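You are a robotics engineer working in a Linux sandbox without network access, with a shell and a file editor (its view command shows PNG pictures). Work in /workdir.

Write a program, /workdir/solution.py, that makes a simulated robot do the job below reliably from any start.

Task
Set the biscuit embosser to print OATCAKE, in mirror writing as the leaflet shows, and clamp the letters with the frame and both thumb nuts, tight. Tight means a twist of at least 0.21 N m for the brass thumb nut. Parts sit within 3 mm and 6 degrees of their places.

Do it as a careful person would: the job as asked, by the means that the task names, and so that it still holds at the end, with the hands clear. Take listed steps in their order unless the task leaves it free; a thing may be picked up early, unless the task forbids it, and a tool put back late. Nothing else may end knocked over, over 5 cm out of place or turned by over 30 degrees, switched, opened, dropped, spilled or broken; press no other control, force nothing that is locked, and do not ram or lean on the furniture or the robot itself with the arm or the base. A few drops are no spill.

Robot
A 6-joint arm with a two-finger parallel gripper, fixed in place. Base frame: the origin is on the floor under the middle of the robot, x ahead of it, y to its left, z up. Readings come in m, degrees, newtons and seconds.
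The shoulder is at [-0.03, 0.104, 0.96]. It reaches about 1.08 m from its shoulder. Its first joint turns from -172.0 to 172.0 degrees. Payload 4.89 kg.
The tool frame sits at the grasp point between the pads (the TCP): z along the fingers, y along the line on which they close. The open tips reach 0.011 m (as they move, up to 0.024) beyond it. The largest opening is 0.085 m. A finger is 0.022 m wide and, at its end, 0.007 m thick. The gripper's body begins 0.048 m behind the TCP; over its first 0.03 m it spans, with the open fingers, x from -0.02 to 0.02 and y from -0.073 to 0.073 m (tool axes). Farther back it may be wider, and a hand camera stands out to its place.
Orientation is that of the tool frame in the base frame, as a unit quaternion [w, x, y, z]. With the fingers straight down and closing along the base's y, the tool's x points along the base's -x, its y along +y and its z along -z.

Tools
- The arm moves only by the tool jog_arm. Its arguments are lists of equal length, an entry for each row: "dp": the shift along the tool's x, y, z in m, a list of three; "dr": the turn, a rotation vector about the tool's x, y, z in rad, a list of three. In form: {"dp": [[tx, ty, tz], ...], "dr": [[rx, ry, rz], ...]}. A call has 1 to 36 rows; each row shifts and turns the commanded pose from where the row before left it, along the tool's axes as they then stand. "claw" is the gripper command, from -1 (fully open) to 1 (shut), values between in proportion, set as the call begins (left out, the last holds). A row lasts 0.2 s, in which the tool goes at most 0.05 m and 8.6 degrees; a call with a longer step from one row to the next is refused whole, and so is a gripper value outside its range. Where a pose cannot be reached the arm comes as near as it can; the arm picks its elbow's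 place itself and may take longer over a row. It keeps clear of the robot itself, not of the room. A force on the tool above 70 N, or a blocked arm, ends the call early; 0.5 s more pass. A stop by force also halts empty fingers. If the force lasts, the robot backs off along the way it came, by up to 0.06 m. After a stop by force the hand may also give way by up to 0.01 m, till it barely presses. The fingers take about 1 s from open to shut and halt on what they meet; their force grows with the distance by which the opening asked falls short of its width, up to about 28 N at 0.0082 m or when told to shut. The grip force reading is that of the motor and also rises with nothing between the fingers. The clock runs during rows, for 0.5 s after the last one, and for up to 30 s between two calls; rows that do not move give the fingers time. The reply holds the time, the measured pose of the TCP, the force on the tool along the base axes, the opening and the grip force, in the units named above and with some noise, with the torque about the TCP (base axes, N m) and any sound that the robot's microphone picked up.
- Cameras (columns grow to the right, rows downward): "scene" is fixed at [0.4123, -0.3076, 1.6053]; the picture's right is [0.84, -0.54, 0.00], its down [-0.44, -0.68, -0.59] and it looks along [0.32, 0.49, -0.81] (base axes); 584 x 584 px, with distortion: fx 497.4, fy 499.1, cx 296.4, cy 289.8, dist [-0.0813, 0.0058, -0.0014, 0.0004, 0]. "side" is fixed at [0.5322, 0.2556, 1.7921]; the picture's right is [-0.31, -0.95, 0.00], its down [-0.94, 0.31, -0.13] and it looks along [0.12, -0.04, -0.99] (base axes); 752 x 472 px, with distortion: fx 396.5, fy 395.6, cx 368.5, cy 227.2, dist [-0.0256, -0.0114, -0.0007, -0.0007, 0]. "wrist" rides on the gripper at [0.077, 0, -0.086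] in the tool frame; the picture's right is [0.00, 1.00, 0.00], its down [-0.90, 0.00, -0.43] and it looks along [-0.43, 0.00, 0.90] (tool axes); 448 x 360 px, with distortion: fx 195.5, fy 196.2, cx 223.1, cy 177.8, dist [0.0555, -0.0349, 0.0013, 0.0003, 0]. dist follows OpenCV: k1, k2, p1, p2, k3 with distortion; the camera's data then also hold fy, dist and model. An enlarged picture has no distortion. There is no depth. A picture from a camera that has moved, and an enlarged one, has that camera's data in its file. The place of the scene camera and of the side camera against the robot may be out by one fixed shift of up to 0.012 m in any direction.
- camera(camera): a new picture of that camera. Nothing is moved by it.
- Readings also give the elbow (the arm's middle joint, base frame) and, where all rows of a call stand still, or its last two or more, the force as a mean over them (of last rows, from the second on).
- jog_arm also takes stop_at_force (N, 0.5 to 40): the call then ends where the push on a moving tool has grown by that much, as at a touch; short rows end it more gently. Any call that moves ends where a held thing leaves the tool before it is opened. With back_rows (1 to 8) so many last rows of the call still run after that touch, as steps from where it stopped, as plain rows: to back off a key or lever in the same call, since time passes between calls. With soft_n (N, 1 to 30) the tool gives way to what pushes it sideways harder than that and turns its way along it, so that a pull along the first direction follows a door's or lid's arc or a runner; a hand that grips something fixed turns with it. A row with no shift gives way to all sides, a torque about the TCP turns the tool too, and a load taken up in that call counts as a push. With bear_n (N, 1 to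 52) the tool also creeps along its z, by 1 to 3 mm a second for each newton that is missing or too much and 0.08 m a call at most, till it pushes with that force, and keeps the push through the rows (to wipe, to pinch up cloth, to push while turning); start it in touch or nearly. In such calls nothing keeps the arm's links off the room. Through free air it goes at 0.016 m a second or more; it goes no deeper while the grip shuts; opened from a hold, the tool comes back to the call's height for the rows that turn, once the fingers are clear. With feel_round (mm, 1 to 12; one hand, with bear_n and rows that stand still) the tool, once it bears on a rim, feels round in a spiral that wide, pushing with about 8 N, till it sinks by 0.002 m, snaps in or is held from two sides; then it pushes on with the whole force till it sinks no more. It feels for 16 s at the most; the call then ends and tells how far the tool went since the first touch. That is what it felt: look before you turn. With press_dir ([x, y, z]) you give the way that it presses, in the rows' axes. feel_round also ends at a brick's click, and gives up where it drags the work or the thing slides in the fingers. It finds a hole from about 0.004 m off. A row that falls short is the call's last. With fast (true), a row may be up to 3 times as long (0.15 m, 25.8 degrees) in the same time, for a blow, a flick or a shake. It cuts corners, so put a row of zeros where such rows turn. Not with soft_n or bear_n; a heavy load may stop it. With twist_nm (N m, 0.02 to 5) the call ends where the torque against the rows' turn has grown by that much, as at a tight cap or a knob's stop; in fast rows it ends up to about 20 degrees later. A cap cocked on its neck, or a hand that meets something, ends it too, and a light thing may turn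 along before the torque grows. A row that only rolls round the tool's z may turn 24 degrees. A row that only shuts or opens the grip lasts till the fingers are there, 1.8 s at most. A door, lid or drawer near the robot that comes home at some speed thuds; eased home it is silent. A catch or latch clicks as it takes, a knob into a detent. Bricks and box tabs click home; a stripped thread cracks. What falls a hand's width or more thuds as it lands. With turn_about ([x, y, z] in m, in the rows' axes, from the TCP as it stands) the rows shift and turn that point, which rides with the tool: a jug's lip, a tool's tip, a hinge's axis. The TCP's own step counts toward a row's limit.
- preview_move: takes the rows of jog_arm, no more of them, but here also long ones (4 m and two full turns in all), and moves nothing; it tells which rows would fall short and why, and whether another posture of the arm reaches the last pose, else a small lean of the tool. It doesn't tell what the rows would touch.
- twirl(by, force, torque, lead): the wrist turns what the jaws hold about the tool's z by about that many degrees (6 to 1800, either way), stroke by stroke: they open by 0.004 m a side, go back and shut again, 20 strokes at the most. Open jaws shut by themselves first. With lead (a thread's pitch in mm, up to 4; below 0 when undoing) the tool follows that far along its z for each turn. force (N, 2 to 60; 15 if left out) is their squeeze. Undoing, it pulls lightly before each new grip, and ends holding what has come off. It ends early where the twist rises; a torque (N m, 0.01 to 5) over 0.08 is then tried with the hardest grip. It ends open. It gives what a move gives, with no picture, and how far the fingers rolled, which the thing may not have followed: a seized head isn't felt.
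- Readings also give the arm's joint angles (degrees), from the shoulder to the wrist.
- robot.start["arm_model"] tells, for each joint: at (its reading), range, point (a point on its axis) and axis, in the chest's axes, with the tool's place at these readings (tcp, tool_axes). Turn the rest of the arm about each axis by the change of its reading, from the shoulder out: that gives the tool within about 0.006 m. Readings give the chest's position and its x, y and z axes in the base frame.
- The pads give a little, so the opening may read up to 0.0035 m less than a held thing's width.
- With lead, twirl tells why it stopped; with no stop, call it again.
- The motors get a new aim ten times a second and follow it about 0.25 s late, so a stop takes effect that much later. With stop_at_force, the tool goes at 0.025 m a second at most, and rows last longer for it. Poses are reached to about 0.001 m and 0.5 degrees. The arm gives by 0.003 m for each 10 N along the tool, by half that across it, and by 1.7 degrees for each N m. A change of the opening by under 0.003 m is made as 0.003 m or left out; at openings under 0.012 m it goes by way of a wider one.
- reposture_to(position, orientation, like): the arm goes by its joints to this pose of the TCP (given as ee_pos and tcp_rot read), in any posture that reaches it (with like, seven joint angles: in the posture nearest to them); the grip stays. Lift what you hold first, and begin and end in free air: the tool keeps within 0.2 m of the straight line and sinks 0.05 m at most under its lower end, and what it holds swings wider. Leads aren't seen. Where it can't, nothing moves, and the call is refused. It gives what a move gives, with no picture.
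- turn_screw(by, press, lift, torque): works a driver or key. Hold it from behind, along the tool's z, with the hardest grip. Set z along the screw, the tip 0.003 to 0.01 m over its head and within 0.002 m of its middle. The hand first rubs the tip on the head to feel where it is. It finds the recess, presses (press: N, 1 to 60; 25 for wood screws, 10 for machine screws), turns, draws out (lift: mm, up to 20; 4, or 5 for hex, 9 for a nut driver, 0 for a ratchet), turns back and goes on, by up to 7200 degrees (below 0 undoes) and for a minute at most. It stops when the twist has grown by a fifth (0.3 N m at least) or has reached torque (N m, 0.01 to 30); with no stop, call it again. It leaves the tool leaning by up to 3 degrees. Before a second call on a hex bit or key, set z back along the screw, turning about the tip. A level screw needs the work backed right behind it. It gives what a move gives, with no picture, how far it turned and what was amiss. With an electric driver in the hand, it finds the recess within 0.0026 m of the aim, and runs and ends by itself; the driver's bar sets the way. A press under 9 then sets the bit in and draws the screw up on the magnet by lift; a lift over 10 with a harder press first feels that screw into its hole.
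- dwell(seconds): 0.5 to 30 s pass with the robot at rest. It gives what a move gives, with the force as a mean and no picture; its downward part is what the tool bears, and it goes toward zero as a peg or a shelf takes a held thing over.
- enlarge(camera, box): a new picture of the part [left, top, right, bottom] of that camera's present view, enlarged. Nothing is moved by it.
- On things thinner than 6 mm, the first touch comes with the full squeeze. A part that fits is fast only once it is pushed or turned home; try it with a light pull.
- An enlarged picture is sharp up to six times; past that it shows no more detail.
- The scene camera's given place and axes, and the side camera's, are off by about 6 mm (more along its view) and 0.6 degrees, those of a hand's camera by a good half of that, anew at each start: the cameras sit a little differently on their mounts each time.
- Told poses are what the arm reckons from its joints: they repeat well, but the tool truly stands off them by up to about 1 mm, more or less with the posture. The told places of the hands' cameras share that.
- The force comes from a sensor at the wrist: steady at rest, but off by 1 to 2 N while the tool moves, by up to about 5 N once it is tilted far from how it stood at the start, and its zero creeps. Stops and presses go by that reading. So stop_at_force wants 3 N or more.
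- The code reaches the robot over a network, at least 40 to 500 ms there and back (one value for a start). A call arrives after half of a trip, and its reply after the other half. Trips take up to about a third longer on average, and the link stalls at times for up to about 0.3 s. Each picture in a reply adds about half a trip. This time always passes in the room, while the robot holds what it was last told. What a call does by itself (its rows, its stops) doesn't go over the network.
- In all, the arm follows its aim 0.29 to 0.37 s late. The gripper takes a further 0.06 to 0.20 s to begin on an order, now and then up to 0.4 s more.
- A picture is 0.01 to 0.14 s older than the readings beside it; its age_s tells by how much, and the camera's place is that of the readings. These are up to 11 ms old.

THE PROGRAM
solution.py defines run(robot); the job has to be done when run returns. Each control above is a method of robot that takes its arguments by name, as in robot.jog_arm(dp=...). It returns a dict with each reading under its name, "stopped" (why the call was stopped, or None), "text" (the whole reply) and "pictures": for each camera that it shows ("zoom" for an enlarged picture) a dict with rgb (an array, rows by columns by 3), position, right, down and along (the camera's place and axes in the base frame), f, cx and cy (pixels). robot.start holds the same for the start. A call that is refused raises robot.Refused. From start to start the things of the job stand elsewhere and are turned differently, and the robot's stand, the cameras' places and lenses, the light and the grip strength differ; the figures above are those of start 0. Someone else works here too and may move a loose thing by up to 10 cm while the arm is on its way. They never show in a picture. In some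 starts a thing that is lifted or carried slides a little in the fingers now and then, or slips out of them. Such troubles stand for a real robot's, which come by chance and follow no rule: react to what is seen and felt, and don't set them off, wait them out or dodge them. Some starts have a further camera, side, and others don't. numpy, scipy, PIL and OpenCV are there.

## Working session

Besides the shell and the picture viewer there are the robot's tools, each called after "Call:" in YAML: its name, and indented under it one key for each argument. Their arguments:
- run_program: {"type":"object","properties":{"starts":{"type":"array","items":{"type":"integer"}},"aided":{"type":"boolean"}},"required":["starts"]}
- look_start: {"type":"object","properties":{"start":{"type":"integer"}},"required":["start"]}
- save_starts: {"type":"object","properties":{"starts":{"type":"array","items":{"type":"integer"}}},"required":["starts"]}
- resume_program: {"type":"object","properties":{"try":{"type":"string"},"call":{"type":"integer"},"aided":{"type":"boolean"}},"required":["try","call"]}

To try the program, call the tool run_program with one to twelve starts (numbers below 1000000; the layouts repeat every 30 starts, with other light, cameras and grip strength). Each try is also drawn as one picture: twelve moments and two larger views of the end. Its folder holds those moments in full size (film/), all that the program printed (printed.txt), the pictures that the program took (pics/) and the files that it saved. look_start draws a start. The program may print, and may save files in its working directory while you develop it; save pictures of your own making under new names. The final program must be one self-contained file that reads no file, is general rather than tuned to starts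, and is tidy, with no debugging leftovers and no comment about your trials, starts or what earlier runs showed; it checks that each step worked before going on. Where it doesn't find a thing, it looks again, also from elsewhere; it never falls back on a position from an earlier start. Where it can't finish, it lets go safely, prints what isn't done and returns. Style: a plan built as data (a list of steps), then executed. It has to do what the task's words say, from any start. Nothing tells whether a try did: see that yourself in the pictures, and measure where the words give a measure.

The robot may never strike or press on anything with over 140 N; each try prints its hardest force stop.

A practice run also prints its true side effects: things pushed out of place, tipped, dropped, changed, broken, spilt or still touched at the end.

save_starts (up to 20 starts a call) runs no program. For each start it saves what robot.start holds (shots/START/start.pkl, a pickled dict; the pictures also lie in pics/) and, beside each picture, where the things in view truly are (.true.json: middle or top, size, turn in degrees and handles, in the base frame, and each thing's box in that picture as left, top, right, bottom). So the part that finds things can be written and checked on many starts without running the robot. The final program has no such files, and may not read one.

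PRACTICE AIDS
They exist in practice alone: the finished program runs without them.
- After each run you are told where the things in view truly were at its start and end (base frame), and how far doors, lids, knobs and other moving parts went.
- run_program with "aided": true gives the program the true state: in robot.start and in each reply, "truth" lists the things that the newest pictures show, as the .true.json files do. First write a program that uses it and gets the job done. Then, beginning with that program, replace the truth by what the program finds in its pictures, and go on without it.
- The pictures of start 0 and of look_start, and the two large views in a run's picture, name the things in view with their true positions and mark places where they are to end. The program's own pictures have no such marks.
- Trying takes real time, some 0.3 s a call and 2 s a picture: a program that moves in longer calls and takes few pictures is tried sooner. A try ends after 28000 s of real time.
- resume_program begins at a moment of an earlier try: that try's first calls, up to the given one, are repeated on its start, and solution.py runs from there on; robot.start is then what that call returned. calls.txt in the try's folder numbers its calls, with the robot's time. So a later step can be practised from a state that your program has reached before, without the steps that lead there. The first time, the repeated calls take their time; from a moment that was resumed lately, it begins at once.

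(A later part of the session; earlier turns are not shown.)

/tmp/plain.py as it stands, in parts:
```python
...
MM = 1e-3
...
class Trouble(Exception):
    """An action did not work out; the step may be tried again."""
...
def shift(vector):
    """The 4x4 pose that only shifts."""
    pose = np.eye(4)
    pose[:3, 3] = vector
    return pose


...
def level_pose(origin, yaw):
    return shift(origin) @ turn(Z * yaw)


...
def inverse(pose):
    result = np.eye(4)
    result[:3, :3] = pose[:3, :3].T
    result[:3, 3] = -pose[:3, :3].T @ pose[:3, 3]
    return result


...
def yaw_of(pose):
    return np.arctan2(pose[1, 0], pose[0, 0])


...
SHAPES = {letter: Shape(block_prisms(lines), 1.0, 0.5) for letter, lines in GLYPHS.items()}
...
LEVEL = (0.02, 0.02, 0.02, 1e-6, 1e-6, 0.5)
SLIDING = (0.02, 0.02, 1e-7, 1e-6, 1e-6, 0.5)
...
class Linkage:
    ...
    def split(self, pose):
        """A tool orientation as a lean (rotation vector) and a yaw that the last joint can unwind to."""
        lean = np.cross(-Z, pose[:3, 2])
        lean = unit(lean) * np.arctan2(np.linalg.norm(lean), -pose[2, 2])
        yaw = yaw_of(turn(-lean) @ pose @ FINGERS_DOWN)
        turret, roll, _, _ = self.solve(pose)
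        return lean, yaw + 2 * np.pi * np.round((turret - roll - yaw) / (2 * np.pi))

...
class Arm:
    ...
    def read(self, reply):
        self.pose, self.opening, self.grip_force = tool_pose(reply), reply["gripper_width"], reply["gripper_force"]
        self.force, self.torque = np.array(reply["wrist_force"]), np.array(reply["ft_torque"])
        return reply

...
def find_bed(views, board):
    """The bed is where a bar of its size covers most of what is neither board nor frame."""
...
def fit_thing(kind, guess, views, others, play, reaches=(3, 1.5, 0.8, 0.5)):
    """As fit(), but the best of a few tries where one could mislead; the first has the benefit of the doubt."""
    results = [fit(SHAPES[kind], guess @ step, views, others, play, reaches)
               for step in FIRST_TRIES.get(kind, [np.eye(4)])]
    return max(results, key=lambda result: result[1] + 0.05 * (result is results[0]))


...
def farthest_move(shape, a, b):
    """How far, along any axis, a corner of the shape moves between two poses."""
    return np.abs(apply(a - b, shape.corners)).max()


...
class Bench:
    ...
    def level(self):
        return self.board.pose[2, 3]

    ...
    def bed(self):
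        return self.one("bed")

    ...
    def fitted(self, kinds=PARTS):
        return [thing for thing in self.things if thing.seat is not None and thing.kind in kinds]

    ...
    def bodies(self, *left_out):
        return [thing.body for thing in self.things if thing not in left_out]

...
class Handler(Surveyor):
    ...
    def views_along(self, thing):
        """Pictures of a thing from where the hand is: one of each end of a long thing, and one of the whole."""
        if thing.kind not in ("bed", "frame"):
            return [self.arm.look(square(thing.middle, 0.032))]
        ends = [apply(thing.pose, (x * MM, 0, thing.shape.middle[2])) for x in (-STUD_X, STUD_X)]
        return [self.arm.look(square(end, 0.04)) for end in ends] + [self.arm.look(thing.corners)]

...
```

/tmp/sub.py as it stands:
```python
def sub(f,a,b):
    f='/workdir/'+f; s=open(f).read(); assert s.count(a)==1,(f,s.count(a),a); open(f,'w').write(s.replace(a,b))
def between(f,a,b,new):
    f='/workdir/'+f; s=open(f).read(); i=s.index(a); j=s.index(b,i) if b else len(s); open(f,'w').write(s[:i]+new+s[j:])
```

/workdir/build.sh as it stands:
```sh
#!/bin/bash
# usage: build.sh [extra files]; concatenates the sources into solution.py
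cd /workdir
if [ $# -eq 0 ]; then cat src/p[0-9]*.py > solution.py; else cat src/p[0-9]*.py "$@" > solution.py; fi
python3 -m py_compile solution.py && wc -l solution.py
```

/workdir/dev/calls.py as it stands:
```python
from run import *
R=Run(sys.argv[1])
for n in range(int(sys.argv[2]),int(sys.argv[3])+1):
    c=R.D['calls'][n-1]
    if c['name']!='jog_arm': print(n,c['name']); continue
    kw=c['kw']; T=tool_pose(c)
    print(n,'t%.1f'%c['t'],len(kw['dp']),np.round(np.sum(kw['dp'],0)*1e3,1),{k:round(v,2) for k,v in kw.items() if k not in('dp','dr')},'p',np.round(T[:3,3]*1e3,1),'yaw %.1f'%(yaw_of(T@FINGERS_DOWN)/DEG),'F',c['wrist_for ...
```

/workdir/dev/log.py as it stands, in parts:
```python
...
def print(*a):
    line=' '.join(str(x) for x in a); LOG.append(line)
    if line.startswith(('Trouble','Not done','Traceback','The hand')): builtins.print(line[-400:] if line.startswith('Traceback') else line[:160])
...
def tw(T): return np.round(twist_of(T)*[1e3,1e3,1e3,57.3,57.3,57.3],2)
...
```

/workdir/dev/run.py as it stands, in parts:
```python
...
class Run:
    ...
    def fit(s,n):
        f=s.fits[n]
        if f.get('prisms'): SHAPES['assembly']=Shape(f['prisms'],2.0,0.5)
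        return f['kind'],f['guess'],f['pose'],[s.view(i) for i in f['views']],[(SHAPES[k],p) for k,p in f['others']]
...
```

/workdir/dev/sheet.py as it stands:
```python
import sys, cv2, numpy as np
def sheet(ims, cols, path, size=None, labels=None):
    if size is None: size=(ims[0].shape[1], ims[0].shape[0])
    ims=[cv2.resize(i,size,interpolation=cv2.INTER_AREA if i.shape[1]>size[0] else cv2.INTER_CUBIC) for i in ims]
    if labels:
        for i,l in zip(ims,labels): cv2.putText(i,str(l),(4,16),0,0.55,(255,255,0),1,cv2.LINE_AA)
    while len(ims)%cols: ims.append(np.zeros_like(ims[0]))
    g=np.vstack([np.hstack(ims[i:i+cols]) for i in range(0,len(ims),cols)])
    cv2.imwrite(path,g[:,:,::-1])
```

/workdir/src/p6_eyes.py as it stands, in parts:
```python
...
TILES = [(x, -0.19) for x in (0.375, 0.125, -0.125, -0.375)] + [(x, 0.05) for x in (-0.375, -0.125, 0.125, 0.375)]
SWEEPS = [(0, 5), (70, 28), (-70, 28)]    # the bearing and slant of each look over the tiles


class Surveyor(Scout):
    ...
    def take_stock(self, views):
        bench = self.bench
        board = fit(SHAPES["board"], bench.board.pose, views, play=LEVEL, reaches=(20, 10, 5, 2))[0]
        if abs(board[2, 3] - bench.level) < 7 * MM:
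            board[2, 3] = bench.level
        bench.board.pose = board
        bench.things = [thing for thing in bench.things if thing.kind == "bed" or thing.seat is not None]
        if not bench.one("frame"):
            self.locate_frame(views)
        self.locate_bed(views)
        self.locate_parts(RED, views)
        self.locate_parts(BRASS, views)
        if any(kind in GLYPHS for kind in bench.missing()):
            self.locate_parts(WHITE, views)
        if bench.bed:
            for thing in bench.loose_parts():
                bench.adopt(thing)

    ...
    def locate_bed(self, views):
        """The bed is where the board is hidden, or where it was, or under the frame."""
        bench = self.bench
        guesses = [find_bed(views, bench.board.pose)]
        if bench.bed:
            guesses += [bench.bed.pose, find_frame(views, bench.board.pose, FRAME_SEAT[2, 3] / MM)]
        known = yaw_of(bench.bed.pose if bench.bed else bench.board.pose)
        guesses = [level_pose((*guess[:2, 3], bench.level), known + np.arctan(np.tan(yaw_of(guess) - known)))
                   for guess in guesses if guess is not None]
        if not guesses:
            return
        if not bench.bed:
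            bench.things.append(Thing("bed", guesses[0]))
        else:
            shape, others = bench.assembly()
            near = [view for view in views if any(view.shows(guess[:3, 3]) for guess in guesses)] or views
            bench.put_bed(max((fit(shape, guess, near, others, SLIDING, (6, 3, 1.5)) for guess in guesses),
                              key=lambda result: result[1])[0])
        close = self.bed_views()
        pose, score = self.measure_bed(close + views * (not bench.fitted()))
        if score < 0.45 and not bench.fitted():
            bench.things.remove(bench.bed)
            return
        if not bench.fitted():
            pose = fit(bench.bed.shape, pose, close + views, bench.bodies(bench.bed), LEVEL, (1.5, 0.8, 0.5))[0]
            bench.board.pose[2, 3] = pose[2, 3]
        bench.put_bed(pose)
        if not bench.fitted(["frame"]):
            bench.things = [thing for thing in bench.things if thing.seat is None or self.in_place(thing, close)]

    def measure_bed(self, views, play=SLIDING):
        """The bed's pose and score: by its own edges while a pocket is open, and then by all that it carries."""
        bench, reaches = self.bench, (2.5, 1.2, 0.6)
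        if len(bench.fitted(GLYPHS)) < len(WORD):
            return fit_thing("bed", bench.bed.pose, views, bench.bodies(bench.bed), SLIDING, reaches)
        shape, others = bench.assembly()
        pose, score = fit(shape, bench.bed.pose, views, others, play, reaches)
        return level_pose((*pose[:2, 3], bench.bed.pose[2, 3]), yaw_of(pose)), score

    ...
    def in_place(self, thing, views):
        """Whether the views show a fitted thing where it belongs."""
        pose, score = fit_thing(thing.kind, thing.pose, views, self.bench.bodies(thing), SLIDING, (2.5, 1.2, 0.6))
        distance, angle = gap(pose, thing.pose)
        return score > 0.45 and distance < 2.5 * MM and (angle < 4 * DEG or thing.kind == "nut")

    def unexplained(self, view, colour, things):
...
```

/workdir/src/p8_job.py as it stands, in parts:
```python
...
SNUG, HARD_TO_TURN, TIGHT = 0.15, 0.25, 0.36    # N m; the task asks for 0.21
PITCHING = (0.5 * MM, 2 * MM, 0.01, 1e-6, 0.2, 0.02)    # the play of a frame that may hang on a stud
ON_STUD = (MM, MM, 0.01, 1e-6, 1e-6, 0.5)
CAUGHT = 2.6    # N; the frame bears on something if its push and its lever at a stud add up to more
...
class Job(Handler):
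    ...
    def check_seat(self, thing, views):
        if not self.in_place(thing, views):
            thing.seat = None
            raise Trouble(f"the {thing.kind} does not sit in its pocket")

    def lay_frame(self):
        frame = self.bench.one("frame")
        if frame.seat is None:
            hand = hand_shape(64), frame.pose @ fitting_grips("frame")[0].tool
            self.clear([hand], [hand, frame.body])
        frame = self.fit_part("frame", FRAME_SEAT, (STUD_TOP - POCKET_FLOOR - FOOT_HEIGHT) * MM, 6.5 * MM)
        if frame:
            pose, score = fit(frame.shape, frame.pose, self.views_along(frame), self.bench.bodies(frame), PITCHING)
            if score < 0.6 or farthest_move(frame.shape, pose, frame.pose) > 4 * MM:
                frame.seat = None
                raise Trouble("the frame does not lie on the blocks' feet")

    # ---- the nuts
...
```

```bash
cd /workdir && for r in runs/0[12]*_start*/; do [ -f $r/log.txt ] && echo "$(basename $r) $(grep -m1 'board v \[[5-9]' $r/log.txt | sed 's/.*\] \[/[/') | $(grep -m1 ' frame v' $r/log.txt | sed 's/.*\] \[/[/') | $(grep -m2 ' bed v' $r/log.txt | tail -1| sed 's/.*\] \[/[/') $(grep -m1 '  level' $r/log.txt | cut -c1-15)"; done | cut -c1-200; head -12 runs/025_start86/log.txt | cut -c1-200
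```

```text
018_start10 [-7.41  7.58  4.68  0.   -0.   -0.02] 0.59 | [-4.72  6.85 -0.05 -0.   -0.   -0.64] 0.96 | [ 0.01  0.07 -0.46  0.    0.   -0.01] 0.88    level 749.8 
018_start14 [ 3.11 -9.52  3.04  0.   -0.   -0.01] 0.63 | [  4.29 -11.69   6.6    0.     0.    -0.57] 0.97 | [ 0.   -0.16  0.26 -0.    0.    0.02] 0.72    level 750.3 
018_start29 [-3.02 11.58  2.03  0.   -0.   -0.02] 0.66 | [-2.48  9.53  7.32 -0.    0.    0.02] 0.94 | [-0.02  0.1  -0.06  0.   -0.   -0.1 ] 0.74    level 750.2 
018_start35 [-8.77  2.09  1.3   0.   -0.    0.38] 0.66 | [-6.8   0.99  4.57 -0.    0.    0.15] 0.98 | [-0.    0.06 -0.28  0.    0.   -0.03] 0.75    level 749.9 
018_start37 [-11.37   2.08   4.21   0.    -0.    -0.15] 0.63 | [-8.86 -0.89  0.39 -0.   -0.   -0.09] 0.97 | [-0.   -0.28  0.3  -0.    0.   -0.03] 0.73    level 750.3 
018_start6 [-0.72  0.13  4.02  0.   -0.    0.18] 0.61 | [-1.32 -1.11  0.45 -0.   -0.   -0.07] 0.94 | [-0.01 -0.1   0.15 -0.   -0.    0.03] 0.77    level 750.3 
020_start35  |  |  
021_start35 [-0.3   3.62  0.35 -0.   -0.    0.08] 0.99 | [  8.36   2.45 -16.8   -0.    -0.     2.13] 0.09 |  
022_start35 [-8.87  2.34  1.24  0.   -0.    0.35] 0.66 | [-6.82  1.2   4.42 -0.    0.    0.12] 0.98 | [ 0.    0.07 -0.19  0.    0.   -0.02] 0.77    level 750.0 
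022_start60 [-7.73  2.08  1.71  0.   -0.   -0.37] 0.56 | [-7.4  -1.56  3.41 -0.    0.   -0.09] 0.96 | [-0.05 -0.22 -1.04  0.    0.    0.04] 0.69    level 748.9 
022_start61 [-6.   10.5   3.61  0.   -0.   -0.22] 0.61 | [-5.28  7.9   8.25 -0.   -0.   -0.19] 0.96 | [-0.02 -0.   -1.24  0.   -0.    0.01] 0.85    level 749.1 
022_start62 [ 1.44 -2.18  3.18  0.   -0.   -0.08] 0.64 | [ 1.89 -3.99  4.37 -0.    0.    0.02] 0.99 | [ 0.01 -0.06  0.29 -0.    0.    0.  ] 0.75    level 750.5 
022_start68 [ 2.58 -2.07  1.96  0.   -0.    0.14] 0.61 | [ 1.64 -3.91  1.67 -0.    0.    0.07] 0.97 | [-0.02  0.07 -0.26 -0.   -0.    0.  ] 0.85    level 749.9 
022_start73 [ 5.21 -1.68  2.42  0.   -0.   -0.45] 0.62 | [ 3.59 -2.68 -3.33 -0.    0.    0.53] 0.96 | [ 0.   -0.    0.01  0.   -0.    0.  ] 0.72    level 749.6 
022_start75 [-1.25  0.63  2.19  0.   -0.    0.03] 0.63 | [-0.59 -1.05  5.32 -0.   -0.   -0.17] 0.95 | [-0.04  0.06 -0.34 -0.   -0.   -0.01] 0.78    level 749.4 
022_start76 [-2.59 -3.54  2.5   0.   -0.   -0.17] 0.66 | [-2.07 -7.47  7.09 -0.   -0.   -0.11] 0.99 | [-0.    0.02 -0.16 -0.    0.   -0.  ] 0.76    level 750.2 
022_start80 [ 0.09 -0.36  0.74  0.   -0.    0.12] 0.65 | [ 1.01 -2.47  9.24 -0.   -0.    0.09] 0.95 | [-0.02  0.15 -0.55 -0.    0.    0.05] 0.79    level 748.6 
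022_start81 [-11.79  -6.67   3.72   0.    -0.     0.23] 0.63 | [-9.19 -7.23  6.1  -0.   -0.    0.04] 0.98 | [ 0.12  0.15 -0.73 -0.    0.   -0.06] 0.83    level 749.5 
022_start85 [-4.84  5.25  2.92  0.   -0.   -0.38] 0.62 | [-2.89  2.36  6.13  0.   -0.    0.6 ] 0.99 | [ 0.04  0.08 -0.28 -0.   -0.    0.  ] 0.77    level 750.1 
022_start88 [ 0.98  3.52  2.32  0.   -0.   -0.16] 0.64 | [ 0.45 -0.59  5.4   0.   -0.   -0.15] 0.98 | [-0.01 -0.03 -0.12 -0.   -0.   -0.11] 0.86    level 750.0 
024_start63 [ 0.46  0.07  3.24  0.   -0.   -0.33] 0.62 | [ 0.72 -0.32  9.68 -0.    0.   -0.42] 0.98 | [-0.03  0.   -0.49 -0.    0.   -0.08] 0.73    level 749.0 
024_start64 [-3.34  2.2  -0.67  0.   -0.   -0.05] 0.67 | [-2.52 -0.98 -2.47 -0.   -0.   -0.13] 0.91 | [-0.01 -0.01 -1.09  0.    0.    0.22] 0.63    level 749.3 
024_start69 [-3.    1.01  0.6   0.    0.   -0.08] 0.66 | [-2.77 -2.24  2.39 -0.    0.    0.04] 0.99 | [-0.01 -0.08  0.39  0.    0.    0.01] 0.74    level 750.5 
024_start71 [-0.03 -0.2   4.14  0.   -0.   -0.41] 0.65 | [ 0.2  -1.91 -4.35  0.    0.   -0.28] 0.97 | [-0.01  0.14 -0.68 -0.    0.   -0.  ] 0.75    level 749.7 
024_start72 [-1.36 -5.79  1.18  0.   -0.    0.16] 0.67 | [-0.32 -5.18 12.66 -0.    0.   -0.4 ] 0.92 | [-0.01  0.13 -0.65 -0.    0.   -0.02] 0.72    level 749.9 
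024_start77 [ 2.02 -0.62  3.59  0.   -0.    0.27] 0.67 | [ 1.49 -2.07 -2.48 -0.    0.    0.25] 0.99 | [-0.04 -0.62 -0.69 -0.    0.    0.12] 0.83    level 748.9 
025_start72 [-1.34 -5.78  1.01  0.   -0.    0.14] 0.63 | [-1.14 -6.09 12.61 -0.    0.    0.71] 0.92 | [-0.02  0.16 -0.79 -0.    0.   -0.01] 0.72    level 749.8 
025_start78 [-0.53  0.83  3.3   0.   -0.    0.29] 0.68 | [-0.31  0.24  4.35 -0.    0.    0.25] 0.97 | [ 0.   -0.01 -0.04 -0.    0.   -0.  ] 0.79    level 749.7 
025_start79 [-0.84 -8.24  9.28  0.   -0.   -0.07] 0.60 | [-1.83 -8.21  6.21 -0.   -0.    0.05] 0.96 | [-0.65 -0.01 -2.25  0.    0.    0.02] 0.58    level 756.9 
025_start82 [ 1.43  0.11  0.42  0.   -0.   -0.49] 0.70 | [ 2.19 -2.27  5.02 -0.   -0.   -0.55] 1.00 | [ 0.01  0.11 -0.67 -0.    0.   -0.03] 0.73    level 749.4 
025_start83 [ 3.21 -2.84  3.26  0.   -0.    0.17] 0.65 | [ 4.32 -4.04  5.73 -0.    0.    0.01] 0.96 | [ 0.02  0.01 -1.35  0.    0.   -0.02] 0.81    level 748.6 
025_start84 [-2.58  3.    2.82  0.   -0.    0.26] 0.58 | [-1.52  2.39 -0.45 -0.    0.    0.19] 0.99 | [ 0.05 -0.03  0.34  0.    0.    0.01] 0.75    level 751.2 
025_start86 [ 6.06  4.13  6.24  0.    0.   -0.03] 0.53 | [ 4.12  2.91  2.44 -0.    0.   -0.04] 0.90 | [-0.05  0.01 -1.54  0.   -0.    0.05] 0.84    level 748.8 
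025_start87 [ 0.9   7.01  4.63  0.   -0.   -0.64] 0.63 | [ 0.55  5.76 -2.1  -0.   -0.   -0.46] 0.97 | [-0.02 -0.04  0.13  0.   -0.   -0.02] 0.83    level 750.2 
#0 t0 v0 survey
       fit0 board v [0] [-0.55  2.13  1.96  0.    0.    0.08] 0.96
       fit1 frame v [1, 2, 3] [ 4.12  2.91  2.44 -0.    0.   -0.04] 0.90
       fit2 board v [6, 7, 8] [ 6.06  4.13  6.24  0.    0.   -0.03] 0.53
       fit3 frame v [6, 7, 8] [ 0.24 -1.13  0.    0.   -0.   -0.02] 0.92
       fit4 bed v [14, 15, 6] [-0.58 -1.4  -0.    0.    0.   -0.07] 0.81
       fit5 bed v [14, 15, 6] [-0.05  0.01 -1.54  0.   -0.    0.05] 0.84
       identify E [ 717.8 -197.2  748.8] yaw -159.3 tilt 0.0 0.71 v [12, 13]
       identify R [804.5 320.  748.8] yaw -93.8 tilt 0.0 0.73 v [10, 11]
       identify O [815.3  58.8 748.8] yaw -107.8 tilt 0.0 0.81 v [11, 12]
       identify T [729.2 288.7 748.8] yaw 19.8 tilt 0.0 0.80 v [10, 11]
       identify C [ 864.7 -146.9  748.8] yaw -101.6 tilt 0.0 0.75 v [12, 13]
```

```bash
cd /workdir && cat dev/lib.py | head -40; cat > dev/f5.py <<'EOF'
from run import *
for name in ('025_start79','025_start82','024_start64','022_start60'):
    R=Run(name)
    n=next(i for i,f in enumerate(R.fits) if f['kind']=='bed')
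    k,g,p,V,O=R.fit(n)
    board=R.D['board'].copy()
    for lev in (0.736,0.743,0.747,0.750,0.753,0.757):
        board[2,3]=lev
        t=time.time()
        guess=find_bed(V[2:],board)
        guess=level_pose((*guess[:2,3],lev), yaw_of(p)+np.arctan(np.tan(yaw_of(guess)-yaw_of(p))))
        p1,s1=fit_thing('bed',guess,V,O,SLIDING,(2.5,1.2,0.6))
        res=[fit(SHAPES['bed'],shift(Z*r*MM)@p1,V,O,LEVEL,(3,1.5,0.8,0.5)) for r in (0,-5,5,10,15)]
        print(name,lev,'%.2f'%s1,[(round(q[2,3]*1e3,1),round(s,2)) for q,s in res],'%.1f'%(time.time()-t))
EOF
cd dev && python3 f5.py
```

```text
import glob
for _f in sorted(glob.glob('/workdir/src/p[0-9]*.py')):
    exec(compile(open(_f).read(), _f, 'exec'))
import pickle, time, json
from sheet import sheet
def draw(view, shape, pose, others=(), scale=2):
    im = cv2.resize(np.clip(view.rgb,0,255).astype(np.uint8), None, fx=scale, fy=scale, interpolation=cv2.INTER_CUBIC)
    o = Outline(view, shape, pose, others)
    if len(o.points):
        for (u,v),w in zip(view.project(apply(pose,o.points)), o.weights):
            cv2.circle(im, (int(((u+.5)*scale-.5)*16), int(((v+.5)*scale-.5)*16)), 14, (0,255,0) if w>0.5 else (255,0,255), -1, cv2.LINE_AA, 4)
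    return im
def show(T): return '%s yaw %.2f tilt %.2f'%(np.round(T[:3,3]*1e3,2), yaw_of(T)/DEG, tilt_of(T)/DEG)
def load_view(d,lens,opening=None):
    v=View(dict(f=d['f'],cx=d['centre'][0],cy=d['centre'][1],rgb=d['rgb']),d['told'],lens,(hand_shape(opening or d.get('opening',85)),d['tool']))
    v.rgb=d['rgb'].astype(np.float32); return v
def tw(T): return np.round(twist_of(T)*[1e3,1e3,1e3,57.3,57.3,57.3],2)
def draw_found(view,shape,pose,others=(),scale=2,gamma=0.6):
    im=cv2.resize((255*(np.clip(view.rgb,0,255)/255)**gamma).astype(np.uint8),None,fx=scale,fy=scale,interpolation=cv2.INTER_CUBIC)
    o=Outline(view,shape,pose,others)
    if len(o.points):
        o.search(pose,0.5*MM); m=o.residuals(pose)[0]
        allowed=max(1.0,0.3*MM/np.median(view.pixel_size(apply(pose,o.points))))
        for (u,v),t,mm in zip(view.project(apply(pose,o.points)),o.trust,m):
            cv2.circle(im,(int(((u+.5)*scale-.5)*16),int(((v+.5)*scale-.5)*16)),24,(0,255,0) if t>0.5 and abs(mm)<allowed else (255,255,0) if t>0.5 else (0,120,255),-1,cv2.LINE_AA,4)
    return im
025_start79 0.736 0.50 [(np.float64(748.7), np.float64(0.79)), (np.float64(743.9), np.float64(0.63)), (np.float64(749.3), np.float64(0.85)), (np.float64(750.0), np.float64(0.91)), (np.float64(750.1), np.float64(0.9))] 4.1
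025_start79 0.743 0.65 [(np.float64(749.7), np.float64(0.89)), (np.float64(747.4), np.float64(0.77)), (np.float64(750.0), np.float64(0.91)), (np.float64(750.1), np.float64(0.91)), (np.float64(750.4), np.float64(0.8))] 4.1
025_start79 0.747 0.74 [(np.float64(750.0), np.float64(0.91)), (np.float64(747.4), np.float64(0.78)), (np.float64(750.3), np.float64(0.91)), (np.float64(750.4), np.float64(0.8)), (np.float64(757.0), np.float64(0.57))] 4.2
025_start79 0.75 0.90 [(np.float64(750.3), np.float64(0.9)), (np.float64(750.1), np.float64(0.9)), (np.float64(750.3), np.float64(0.9)), (np.float64(754.9), np.float64(0.62)), (np.float64(756.3), np.float64(0.6))] 4.0
025_start79 0.753 0.71 [(np.float64(750.3), np.float64(0.9)), (np.float64(750.3), np.float64(0.9)), (np.float64(750.3), np.float64(0.91)), (np.float64(755.6), np.float64(0.61)), (np.float64(757.9), np.float64(0.57))] 4.1
025_start79 0.757 0.58 [(np.float64(750.4), np.float64(0.81)), (np.float64(750.1), np.float64(0.91)), (np.float64(757.0), np.float64(0.57)), (np.float64(763.5), np.float64(0.49)), (np.float64(764.8), np.float64(0.48))] 4.1
025_start82 0.736 0.44 [(np.float64(741.6), np.float64(0.58)), (np.float64(741.1), np.float64(0.54)), (np.float64(741.6), np.float64(0.58)), (np.float64(750.1), np.float64(0.48)), (np.float64(749.9), np.float64(0.41))] 4.2
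025_start82 0.743 0.67 [(np.float64(743.5), np.float64(0.67)), (np.float64(742.6), np.float64(0.59)), (np.float64(749.4), np.float64(0.73)), (np.float64(750.3), np.float64(0.57)), (np.float64(756.4), np.float64(0.5))] 4.3
025_start82 0.747 0.60 [(np.float64(749.4), np.float64(0.73)), (np.float64(744.8), np.float64(0.65)), (np.float64(749.4), np.float64(0.73)), (np.float64(756.2), np.float64(0.53)), (np.float64(756.4), np.float64(0.51))] 4.1
025_start82 0.75 0.73 [(np.float64(749.4), np.float64(0.73)), (np.float64(749.4), np.float64(0.73)), (np.float64(749.4), np.float64(0.73)), (np.float64(756.2), np.float64(0.52)), (np.float64(760.4), np.float64(0.38))] 4.4
025_start82 0.753 0.51 [(np.float64(749.4), np.float64(0.73)), (np.float64(749.4), np.float64(0.73)), (np.float64(756.1), np.float64(0.53)), (np.float64(756.4), np.float64(0.51)), (np.float64(771.8), np.float64(0.37))] 4.1
025_start82 0.757 0.55 [(np.float64(749.4), np.float64(0.73)), (np.float64(749.4), np.float64(0.73)), (np.float64(756.2), np.float64(0.52)), (np.float64(762.9), np.float64(0.38)), (np.float64(774.6), np.float64(0.41))] 3.9
024_start64 0.736 0.36 [(np.float64(744.1), np.float64(0.48)), (np.float64(742.0), np.float64(0.5)), (np.float64(744.9), np.float64(0.48)), (np.float64(745.2), np.float64(0.35)), (np.float64(752.4), np.float64(0.28))] 4.3
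024_start64 0.743 0.52 [(np.float64(749.3), np.float64(0.68)), (np.float64(744.4), np.float64(0.49)), (np.float64(748.9), np.float64(0.61)), (np.float64(749.4), np.float64(0.65)), (np.float64(756.8), np.float64(0.53))] 4.1
024_start64 0.747 0.54 [(np.float64(748.9), np.float64(0.61)), (np.float64(749.2), np.float64(0.69)), (np.float64(748.9), np.float64(0.61)), (np.float64(756.8), np.float64(0.53)), (np.float64(763.0), np.float64(0.35))] 4.3
024_start64 0.75 0.64 [(np.float64(748.9), np.float64(0.61)), (np.float64(749.2), np.float64(0.7)), (np.float64(749.4), np.float64(0.7)), (np.float64(756.8), np.float64(0.53)), (np.float64(763.7), np.float64(0.35))] 4.1
024_start64 0.753 0.57 [(np.float64(749.9), np.float64(0.67)), (np.float64(750.2), np.float64(0.65)), (np.float64(749.4), np.float64(0.67)), (np.float64(757.9), np.float64(0.49)), (np.float64(763.8), np.float64(0.4))] 4.3
024_start64 0.757 0.51 [(np.float64(749.3), np.float64(0.64)), (np.float64(748.9), np.float64(0.61)), (np.float64(758.2), np.float64(0.48)), (np.float64(764.2), np.float64(0.35)), (np.float64(772.9), np.float64(0.32))] 4.3
022_start60 0.736 0.49 [(np.float64(742.6), np.float64(0.56)), (np.float64(743.1), np.float64(0.56)), (np.float64(743.6), np.float64(0.57)), (np.float64(748.8), np.float64(0.68)), (np.float64(749.7), np.float64(0.49))] 3.9
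022_start60 0.743 0.56 [(np.float64(748.8), np.float64(0.68)), (np.float64(748.6), np.float64(0.68)), (np.float64(748.9), np.float64(0.69)), (np.float64(748.7), np.float64(0.68)), (np.float64(756.8), np.float64(0.47))] 3.6
022_start60 0.747 0.69 [(np.float64(748.9), np.float64(0.69)), (np.float64(749.0), np.float64(0.69)), (np.float64(748.9), np.float64(0.69)), (np.float64(756.6), np.float64(0.51)), (np.float64(758.6), np.float64(0.49))] 3.6
022_start60 0.75 0.68 [(np.float64(749.8), np.float64(0.71)), (np.float64(749.9), np.float64(0.7)), (np.float64(749.0), np.float64(0.69)), (np.float64(754.9), np.float64(0.52)), (np.float64(759.4), np.float64(0.49))] 3.3
022_start60 0.753 0.57 [(np.float64(750.0), np.float64(0.71)), (np.float64(750.2), np.float64(0.69)), (np.float64(749.8), np.float64(0.71)), (np.float64(758.1), np.float64(0.46)), (np.float64(760.0), np.float64(0.5))] 3.1
022_start60 0.757 0.49 [(np.float64(750.2), np.float64(0.7)), (np.float64(750.2), np.float64(0.7)), (np.float64(750.2), np.float64(0.7)), (np.float64(759.8), np.float64(0.5)), (np.float64(761.1), np.float64(0.49))] 3.4
```

```bash
cd /workdir && python3 - <<'EOF'
exec(open('/tmp/sub.py').read())
f='src/p6_eyes.py'
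sub(f,'''        board = fit(SHAPES["board"], bench.board.pose, views, play=LEVEL, reaches=(20, 10, 5, 2))[0]
        if abs(board[2, 3] - bench.level) < 7 * MM:
            board[2, 3] = bench.level
        bench.board.pose = board
''','''        board = fit(SHAPES["board"], bench.board.pose, views, play=LEVEL, reaches=(20, 10, 5, 2))[0]
        bench.board.pose = level_pose((*board[:2, 3], bench.level), yaw_of(board))
''')
sub(f,'''        if score < 0.45 and not bench.fitted():
            bench.things.remove(bench.bed)
            return
        if not bench.fitted():
            pose = fit(bench.bed.shape, pose, close + views, bench.bodies(bench.bed), LEVEL, (1.5, 0.8, 0.5))[0]
            bench.board.pose[2, 3] = pose[2, 3]
''','''        if not bench.fitted():
            pose, score = max((fit(bench.bed.shape, shift(Z * by * MM) @ pose, close + views, bench.bodies(bench.bed),
                                   LEVEL) for by in (0, -5, 5, 10)), key=lambda result: result[1])
            if score < 0.5:
                bench.things.remove(bench.bed)
                return
            bench.board.pose[2, 3] = pose[2, 3]
''')
sub(f,'''"""The bed is where the board is hidden, or where it was, or under the frame."""''','''"""The bed is where the board is hidden, or where it was, or under the frame.  Empty, it tells the level."""''')
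EOF
for s in 87 83 82; do echo == $s; cat runs/025_start$s/printed.txt; done; grep -n -B14 "not seen in its place" runs/025_start87/log.txt | cut -c1-200;  grep -n -B22 "does not lie on" runs/025_start83/log.txt | cut -c1-200; grep -n -B12 "did not close" runs/025_start82/log.txt | cut -c1-200
```

```text
== 87
Trouble at 'set letter 6, K': the K is not where it was
Trouble at 'set letter 6, K': the K has slipped from the fingers
Trouble at 'set letter 4, C': the C has slipped from the fingers
Trouble at 'lay the frame over the letters': DEV drop at 0.012 yaw -6.3
Trouble at 'put the left nut on its stud': the nut has slipped from the fingers
Trouble at 'check the result': the frame is not seen in its place
== 83
Trouble at 'lay the frame over the letters': DEV drop at 0.110 yaw -7.8
Trouble at 'lay the frame over the letters': the frame does not lie on the blocks' feet
== 82
Trouble at 'set letter 4, C': the arm was stopped on its way (stopped in row 3: the held thing left the tool; the commanded pose is now the measured one)
Trouble at 'lay the frame over the letters': DEV drop at 0.110 yaw 5.8
Trouble at 'put the left nut on its stud': the fingers did not close on the nut as they should
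433-       fit185 assembly v [184, 185] [-0.3   0.35 -0.   -0.   -0.    0.22] 0.75
434-       fit186 nut v [184] [-0.05  0.07  3.02  0.    0.    9.52] 0.93
435-       fit187 nut v [184] [-0.13  0.06  0.17 -0.    0.    8.81] 0.91
436-       fit188 nut v [184] [-0.23  0.07 -2.66  0.    0.    7.15] 0.92
437-#948 t1619 v186   height 0.43
438-       fit189 assembly v [186, 187] [-0.49 -0.26  0.    0.   -0.   -0.03] 0.78
439-       fit190 A v [186, 187] [-0.02 -0.23  0.    0.   -0.    0.11] 0.88
440-       fit191 O v [186, 187] [-0.91 -0.11  0.    0.    0.   -0.54] 0.84
441-       fit192 E v [186, 187] [ 0.7   0.06 -0.    0.   -0.    0.07] 0.89
442-       fit193 T v [186, 187] [ 0.19  0.25 -0.   -0.   -0.    0.13] 0.90
443-       fit194 K v [186, 187] [ 0.65  0.16 -0.   -0.   -0.    0.25] 0.87
444-       fit195 A v [186, 187] [-0.07 -0.33 -0.    0.   -0.    0.17] 0.85
445-       fit196 C v [186, 187] [ 0.04  0.2  -0.    0.    0.    0.24] 0.85
446-       fit197 frame v [186, 187] [-4.54 -0.01  0.    0.   -0.   -0.13] 0.86
447:Trouble at 'check the result': the frame is not seen in its place
184-       fit80 K v [93, 94] [ 0.25 -0.06 -0.   -0.   -0.    0.95] 0.84
185-#289 t494 v95 lay_frame
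186-#289 t494 v95 pick frame grip(c0.0 w52) 0.068
187-       fit81 frame v [95, 96, 97] [-0.42 -0.13  2.2  -0.   -0.   -0.09] 0.83
188-#302 t509 v101   hold change [-0.84 -0.22 -0.02 -0.02  0.03  0.11] total [-1.19 -0.22 -0.58 -0.02  0.03  0.11] v 98 [0.88]
189-       fit82 assembly v [101, 102, 103] [-0.2  -0.21  2.5  -0.   -0.    0.17] 0.70
190-#308 t516 v104 ease_down 0.026
191-     #334 {'dp': 8, 'stop_at_force': 6} p [782.7  80.1 790.6] F [-0.1, 0.1, 0.2] T [0.0, -0.01, -0.01] w 0.052 stopped in row 8: the force on the tool changed by as much as was aske
192-#334 t546 v104   lowered [ 0.82 -0.7  -3.88  0.03 -0.13 -0.06]
193-      probe [ 0.3  0.3 23.8] [-0.2 -0.6 -0.7] [ 0.11 -0.04  0.01]
194-      probe [ 0.3  0.5 22.3] [-0.6 -0.4 -0.2] [ 0.07 -0.09  0.  ]
195-      probe [ 0.3  0.5 20.1] [-0.2 -0.2  0.2] [ 0.04 -0.06  0.  ]
196-      probe [ 0.4  0.5 20. ] [-0.1 -0.1  3.6] [-0.   -0.04 -0.01]
197-      probe [ 0.4  0.5 20. ] [-0.2 -0.3  3.5] [ 0.01 -0.05 -0.01]
198-      probe [ 0.3 -0.2 20. ] [-0.8  0.8  3.9] [ 0.02 -0.01  0.  ]
199-      probe [ 0.4  0.8 19.8] [ 0.2 -1.9  4.3] [-0.05 -0.06 -0.01]
200-      probe [-0.2  0.5 19.9] [ 0.7 -0.1  3.5] [ 0.01 -0.09  0.02]
201-      probe [-0.9 -0.9 18. ] [-0.1 -0.1 -0.1] [ 0.03 -0.02  0.  ]
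202-      probe [-0.8 -0.9 16.2] [-0.2 -0.4 -0.1] [ 0.07 -0.03  0.  ]
203-      probe [-0.6 -0.6 14.2] [-0.2 -0.4 -0.3] [ 0.09 -0.04  0.  ]
204-      probe [-0.9 -0.6 12.2] [-0.1  0.1 -0.6] [-0.   -0.01 -0.01]
205-       fit83 frame v [104, 105, 106] [ 0.15 -0.04  3.   -0.   -0.68 -0.1 ] 0.80
206:Trouble at 'lay the frame over the letters': the frame does not lie on the blocks' feet
270-       fit115 nut v [124] [ 0.02 -0.01  0.71 -0.    0.   -0.32] 0.98
271-       fit116 nut v [124] [ 0.02 -0.01 -2.28 -0.    0.   -0.32] 0.98
272-#498 t896 v126   height 2.65
273-#506 t913 v126 measure_nut nut
274-       fit117 assembly v [126, 127] [-0.29  0.3   0.   -0.   -0.    0.01] 0.74
275-       fit118 nut v [126] [ 0.07 -0.    2.84 -0.    0.   15.32] 0.86
276-       fit119 nut v [126] [-0.02 -0.01 -0.01 -0.    0.    8.61] 0.82
277-       fit120 nut v [126] [-0.09 -0.01 -2.86  0.    0.   10.34] 0.83
278-#509 t915 v128   height 1.91
279-#509 t915 v128 put_nut -1
280-#509 t915 v128 pick nut grip(c0.0 w29) 0.045
281-       fit121 nut v [128] [ 0.86  0.33  0.    0.   -0.   -2.63] 0.93
282:Trouble at 'put the left nut on its stud': the fingers did not close on the nut as they should
```

```bash
cd /workdir/dev && python3 run.py 025_start87 g197 197 && cp a.png b.png; sed -n 206,240p ../runs/025_start83/log.txt | cut -c1-200; sed -n 282,300p ../runs/025_start82/log.txt | cut -c1-250; python3 calls.py 025_start82 510 520
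```

```text
Trouble at 'lay the frame over the letters': the frame does not lie on the blocks' feet
#339 t549 v107 let_go
#340 t552 v107 survey
       fit84 board v [107, 108, 109] [-0.08 -0.11  4.31  0.   -0.   -0.01] 0.63
       fit85 frame v [107, 108, 109] [ 0.35 -0.13  0.    0.    0.   -0.36] 0.59
       fit86 frame v [107, 108, 109] [-0.56 -0.31  8.94  1.13  0.02 -0.39] 0.77
       fit87 frame v [107, 108, 109] [-0.56 -5.    7.42 33.14  0.12 -0.38] 0.77
       fit88 frame v [107, 108, 109] [ -0.56   4.47   7.74 -30.87  -0.09  -0.39] 0.77
       fit89 frame v [107, 108, 109] [-0.12 -1.29 -2.05  1.14  0.03  0.34] 0.77
       fit90 frame v [107, 108, 109] [-0.12 -0.01 -2.43 33.13 -0.07  0.34] 0.77
       fit91 frame v [107, 108, 109] [ -0.12  -2.18  -1.06 -30.87   0.12   0.32] 0.77
       fit92 frame v [107, 108, 109] [-0.84 -1.23 19.93  1.13  0.02 -0.35] 0.77
       fit93 frame v [107, 108, 109] [ -0.84 -11.61  16.25  33.14   0.12  -0.34] 0.77
       fit94 frame v [107, 108, 109] [ -0.87   8.29  14.5  -21.2    0.03  -0.3 ] 0.52
       fit95 frame v [107, 108, 109] [  0.53   1.16 -19.04   1.17   0.04   1.28] 0.76
       fit96 frame v [107, 108, 109] [  0.56  10.44 -14.69  29.26  -0.32   1.33] 0.54
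       fit97 frame v [107, 108, 109] [  0.47  -5.67 -10.2  -10.54   0.6    1.13] 0.52
       fit98 assembly v [112, 113] [-0.78 -1.03  0.    0.   -0.   -0.18] 0.21
       fit99 assembly v [112, 113] [ 1.29  0.2   0.   -0.    0.    0.19] 0.74
       fit100 assembly v [112, 113] [ 0.04 -0.67  0.   -0.    0.    0.69] 0.74
       fit101 assembly v [119, 120] [-0.19  0.31  0.   -0.   -0.    0.01] 0.62
       fit102 T v [119, 120] [ 0.38  0.28 -0.   -0.    0.   -0.22] 0.84
       fit103 A v [119, 120] [-0.31  0.34 -0.    0.    0.   -0.03] 0.84
       fit104 O v [119, 120] [-0.7  -0.08  0.    0.    0.   -1.33] 0.87
       fit105 A v [119, 120] [ 0.31  0.17 -0.   -0.   -0.   -0.98] 0.83
       fit106 E v [119, 120] [-0.68  0.49  0.    0.    0.    0.51] 0.87
       fit107 C v [119, 120] [-0.15 -0.19 -0.    0.    0.   -0.01] 0.78
       fit108 K v [119, 120] [ 0.08  0.52 -0.   -0.    0.    0.47] 0.86
       identify R [855.2 369.8 748.6] yaw -94.7 tilt 0.0 0.84 v [111, 112]
       identify L [ 764.8 -100.6  748.6] yaw -81.3 tilt 0.0 0.92 v [113]
       identify nut [ 729.1 -227.6  748.6] yaw 9.7 tilt 0.0 0.89 v [107, 114]
       identify nut [598.2 277.3 738.6] yaw 6.6 tilt 0.0 0.84 v [109]
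   level 748.6 [('bed', [783, 80, 773], 0), ('T', [786, 54, 776], 0), ('A', [780, 106, 776], 0), ('O', [793, 3, 776], 0), ('A', [789, 29, 776], 0), ('E', [773, 158, 776], 0), ('C', [783, 80, 776], 0),
#368 t612 v121 ready_bed
#368 t612 v121 set_block 2
Trouble at 'put the left nut on its stud': the fingers did not close on the nut as they should
#516 t930 v129 let_go
#517 t932 v129 survey
       fit122 board v [129, 130, 131] [-0.    0.87  0.55  0.    0.   -0.17] 0.68
       fit123 assembly v [134, 135] [0.45 0.73 0.   0.   0.   0.82] 0.17
       fit124 assembly v [134, 135] [ 1.1  -0.78  0.    0.    0.    0.16] 0.82
       fit125 assembly v [134, 135] [ 0.32  0.79  0.    0.    0.   -0.09] 0.82
       fit126 assembly v [137, 138] [-0.67  0.3   0.    0.    0.   -0.08] 0.78
       identify R [954.6 370.2 749.4] yaw -93.6 tilt 0.0 0.87 v [133, 134]
       identify L [ 864.6 -100.4  749.4] yaw -81.3 tilt 0.0 0.81 v [135]
       identify nut [677.  341.2 739.4] yaw -6.0 tilt 0.0 0.89 v [131, 132]
   level 749.4 [('bed', [915, 101, 773], 0), ('K', [915, 153, 777], 0), ('A', [915, 49, 777], 0), ('A', [915, 127, 777], 0), ('T', [915, 75, 777], 0), ('O', [915, 23, 777], 0), ('E', [915, 179, 777], 0), ('C', [915, 101, 777], 0), ('frame', [915, 101
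#537 t970 v139 ready_bed
#537 t970 v139 set_block 2
#537 t970 v139 set_block 1
#537 t970 v139 set_block 0
#537 t970 v139 set_block 6
#537 t970 v139 set_block 5
#537 t970 v139 set_block 4
510 t920.5 14 [311.4 127.5  13.7] {'claw': -0.06} p [691.6 272.9 829.7] yaw 11.1 F [0.9, -0.5, 0.5] T [0.08, 0.12, -0.01] w 0.0453  []
511 enlarge
512 t922.6 3 [-1.   0.5 27.5] {} p [692.5 273.8 802.9] yaw 11.3 F [0.7, -0.1, 0.7] T [0.03, 0.08, 0.0] w 0.0453  []
513 t925.1 8 [-0.2 -0.3 35.7] {'stop_at_force': 6} p [692.3 273.2 766.7] yaw 11.1 F [0.6, -0.2, 0.6] T [0.03, 0.07, 0.01] w 0.0453  []
514 t927.2 1 [0. 0. 0.] {'claw': 1.0} p [692.5 273.2 765.8] yaw 11.1 F [0.9, -0.4, 0.6] T [0.08, 0.11, -0.01] w 0.0  []
515 t929.1 1 [0. 0. 0.] {'claw': -0.06} p [692.5 273.2 765.8] yaw 11.1 F [1.2, -0.3, 0.7] T [0.05, 0.14, -0.01] w 0.0453  []
516 t930.2 1 [ -0.   0. -35.] {} p [692.3 273.  801.1] yaw 11.1 F [1.0, -0.3, 0.2] T [0.04, 0.12, -0.01] w 0.0453  []
517 t931.5 2 [ -0.   0. -29.] {} p [692.  273.  830.3] yaw 11.1 F [1.1, -0.3, 0.0] T [0.04, 0.14, -0.02] w 0.0453  []
518 t936.1 18 [  24.8 -543.1 -195.4] {'claw': -1.0} p [ 732.3 -266.5 1032.6] yaw -0.7 F [0.8, -0.2, 0.3] T [0.04, 0.09, -0.01] w 0.0851  []
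519 enlarge
520 t939.2 9 [  2.  241.5  -5.9] {'claw': -1.0} p [ 731.3  -24.9 1033. ] yaw -0.1 F [0.9, -1.0, 0.7] T [0.18, 0.11, -0.03] w 0.0851  []
```

View /workdir/dev/b.png

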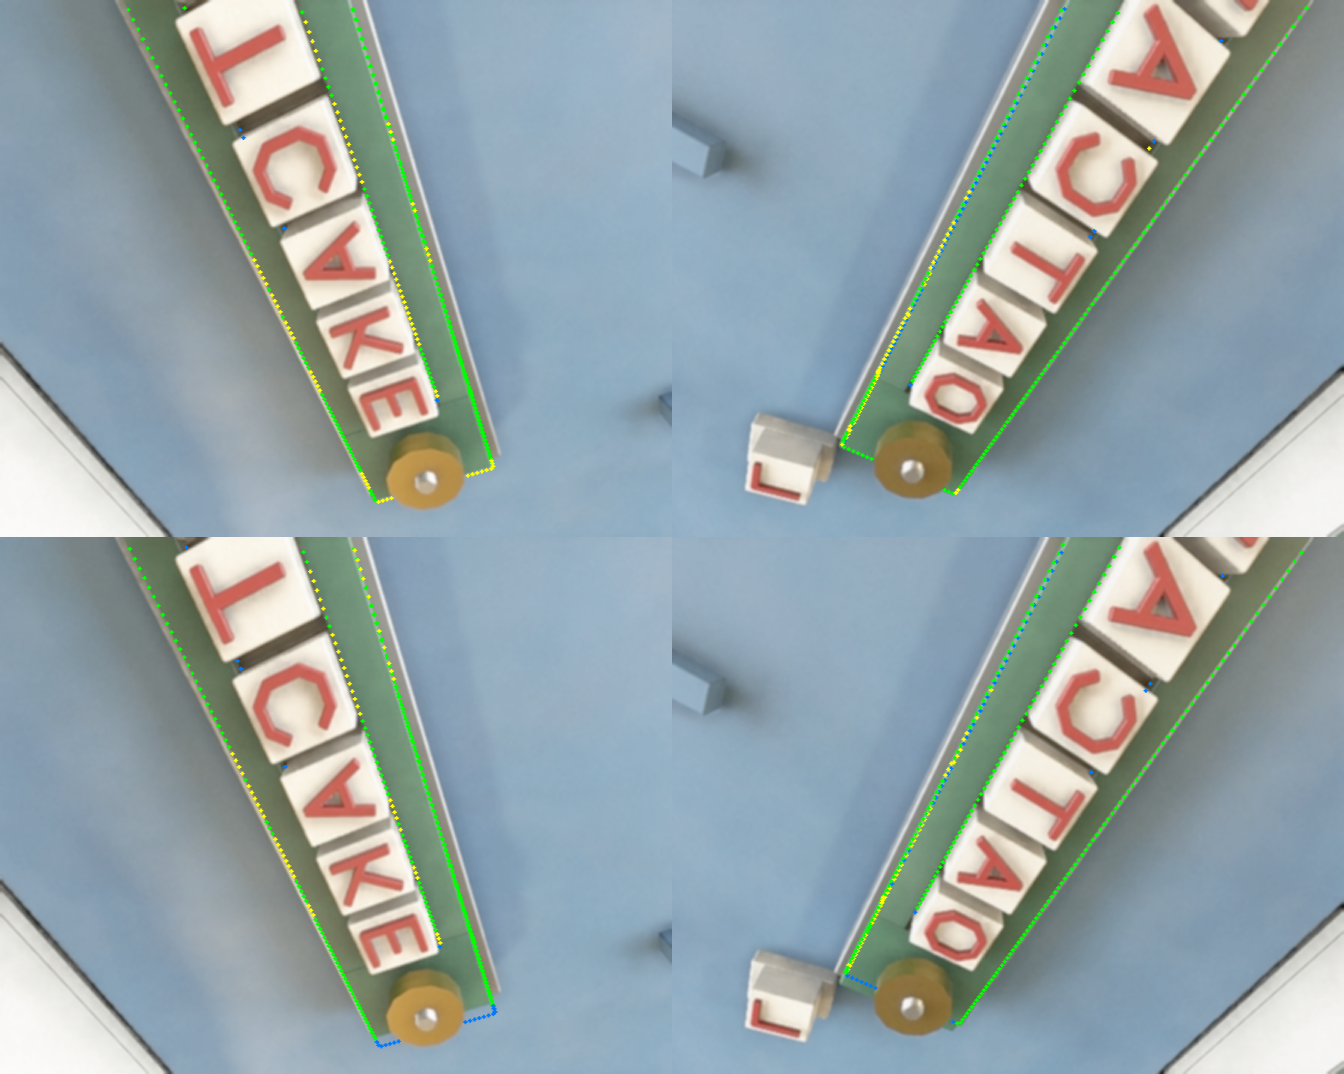

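```bash
cd /workdir && python3 - <<'EOF'
exec(open('/tmp/sub.py').read())
f='src/p6_eyes.py'
sub(f,'''            pose, score = max((fit(bench.bed.shape, shift(Z * by * MM) @ pose, close + views, bench.bodies(bench.bed),
                                   LEVEL) for by in (0, -5, 5, 10)), key=lambda result: result[1])
            if score < 0.5:
                bench.things.remove(bench.bed)
                return
            bench.board.pose[2, 3] = pose[2, 3]
''','''            if score < 0.62:
                pose, score = self.measure_level(pose, score, close + views)
            if score < 0.45:
                bench.things.remove(bench.bed)
                return
''')
sub(f,'''"""The bed is where the board is hidden, or where it was, or under the frame.  Empty, it tells the level."""''','''"""The bed is where the board is hidden, or where it was, or under the frame."""''')
sub(f,'''    def measure_bed(self, views, play=SLIDING):''','''    def measure_level(self, pose, score, views):
        """Tries the empty bed higher up, in case the frame that told the board's level lay off its rests."""
        bench = self.bench
        raised, better = max((fit(bench.bed.shape, shift(Z * by * MM) @ pose, views, bench.bodies(bench.bed), LEVEL)
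                              for by in (5, 10, 15)), key=lambda result: result[1])
        if better < score + 0.08 or raised[2, 3] < bench.level + 4 * MM:
            return pose, score
        bench.board.pose[2, 3] = raised[2, 3]
        return raised, better

    def measure_bed(self, views, play=SLIDING):''')
sub(f,'''        """Whether the views show a fitted thing where it belongs."""
''','''        """Whether the views show a fitted thing where it belongs."""
        if thing.kind == "frame":
            pose, score = fit(thing.shape, thing.pose, views, self.bench.bodies(thing), PITCHING)
            return score > 0.6 and farthest_move(thing.shape, pose, thing.pose) < 5 * MM
''')
sub(f,'''SWEEPS = [(0, 5), (70, 28), (-70, 28)]    # the bearing and slant of each look over the tiles
''','''SWEEPS = [(0, 5), (70, 28), (-70, 28)]    # the bearing and slant of each look over the tiles
PITCHING = (0.5 * MM, 2 * MM, 0.01, 1e-6, 0.2, 0.02)    # the play of a frame that may hang on a stud
''')
f='src/p8_job.py'
sub(f,'''PITCHING = (0.5 * MM, 2 * MM, 0.01, 1e-6, 0.2, 0.02)    # the play of a frame that may hang on a stud
''','')
sub(f,'''        if frame:
            pose, score = fit(frame.shape, frame.pose, self.views_along(frame), self.bench.bodies(frame), PITCHING)
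            if score < 0.6 or farthest_move(frame.shape, pose, frame.pose) > 4 * MM:
                frame.seat = None
                raise Trouble("the frame does not lie on the blocks' feet")
''','''        if frame:
            self.check_seat(frame, self.views_along(frame))
''')
sub(f,'''raise Trouble(f"the {thing.kind} does not sit in its pocket")''','''raise Trouble(f"the {thing.kind} does not sit in its place")''')
EOF
cat > dev/f6.py <<'EOF'
from run import *
for d in sorted(glob.glob('/workdir/runs/02[245]_*/dev.pkl')):
    name=d.split('/')[-2]
    R=Run(name)
    ns=[i for i,f in enumerate(R.fits) if f['kind']=='frame' and len(f['views'])==2 and f['rest'] and f['rest'][0]==SLIDING]
    for n in ns[:1]:
        k,g,p,V,O=R.fit(n)
        q,s=fit(SHAPES['frame'],g,V,O,PITCHING)
        print(name,tw(inverse(g)@q),'%.2f %.1f'%(s,1e3*farthest_move(SHAPES['frame'],q,g)))
EOF
cd dev && python3 f6.py
```

```text
022_start35 [-0.05 -0.04  0.05 -0.    0.14 -0.14] 0.97 0.4
022_start61 [-0.1  -0.12  0.28  0.   -0.17 -0.09] 0.96 0.7
022_start62 [ 0.69  0.07 -0.75 -0.   -0.08 -0.19] 0.89 0.9
022_start68 [ 0.   -0.04  0.23  0.    0.27 -0.15] 0.92 0.8
022_start73 [ 0.59 -0.12 -0.55  0.    0.14 -0.05] 0.85 0.9
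022_start75 [ 0.05 -0.01  0.    0.    0.26 -0.13] 0.95 0.6
022_start76 [-0.02 -0.2   0.85 -0.   -0.24 -0.17] 0.83 1.4
022_start80 [-0.3   0.04  1.35 -0.    0.11 -0.05] 0.99 1.6
022_start81 [ 0.49  0.1   1.04 -0.   -0.25 -0.05] 0.97 1.6
022_start85 [-0.   -0.04  0.5   0.   -0.03 -0.1 ] 0.96 0.6
022_start88 [-0.45 -0.07  0.07 -0.   -0.15 -0.24] 0.94 0.6
024_start63 [-0.68 -0.2   0.76  0.   -0.17 -0.18] 0.86 1.1
024_start69 [ 0.01  0.1  -0.55  0.   -0.07 -0.18] 0.98 0.7
024_start71 [ 0.17 -0.1   0.31  0.    0.4  -0.06] 0.97 1.2
025_start72 [-0.29  0.02  1.58 -0.    0.07 -0.01] 0.95 1.7
025_start78 [-0.54 -0.05 -0.07  0.    0.08 -0.15] 0.97 0.7
025_start79 [-0.46  0.72 -3.93  0.    0.21  0.02] 0.94 4.4
025_start82 [ 0.8  -0.11  0.66  0.    0.32 -0.06] 0.97 1.4
025_start83 [ 0.28 -0.13  1.34 -0.    0.15  0.06] 0.98 1.7
025_start84 [-0.34  0.01 -0.65  0.    0.33 -0.06] 0.92 1.4
025_start87 [-0.28 -0.02  0.24 -0.   -0.43 -0.16] 0.88 1.2
```

```bash
cd /workdir && ./build.sh dev/log.py && cat src/p[0-9]*.py > /tmp/plain.py && python3 dev/names.py /tmp/plain.py
```

```text
2017 solution.py
undefined set()
unused ['run']
unknown attrs set()
long lines []
```

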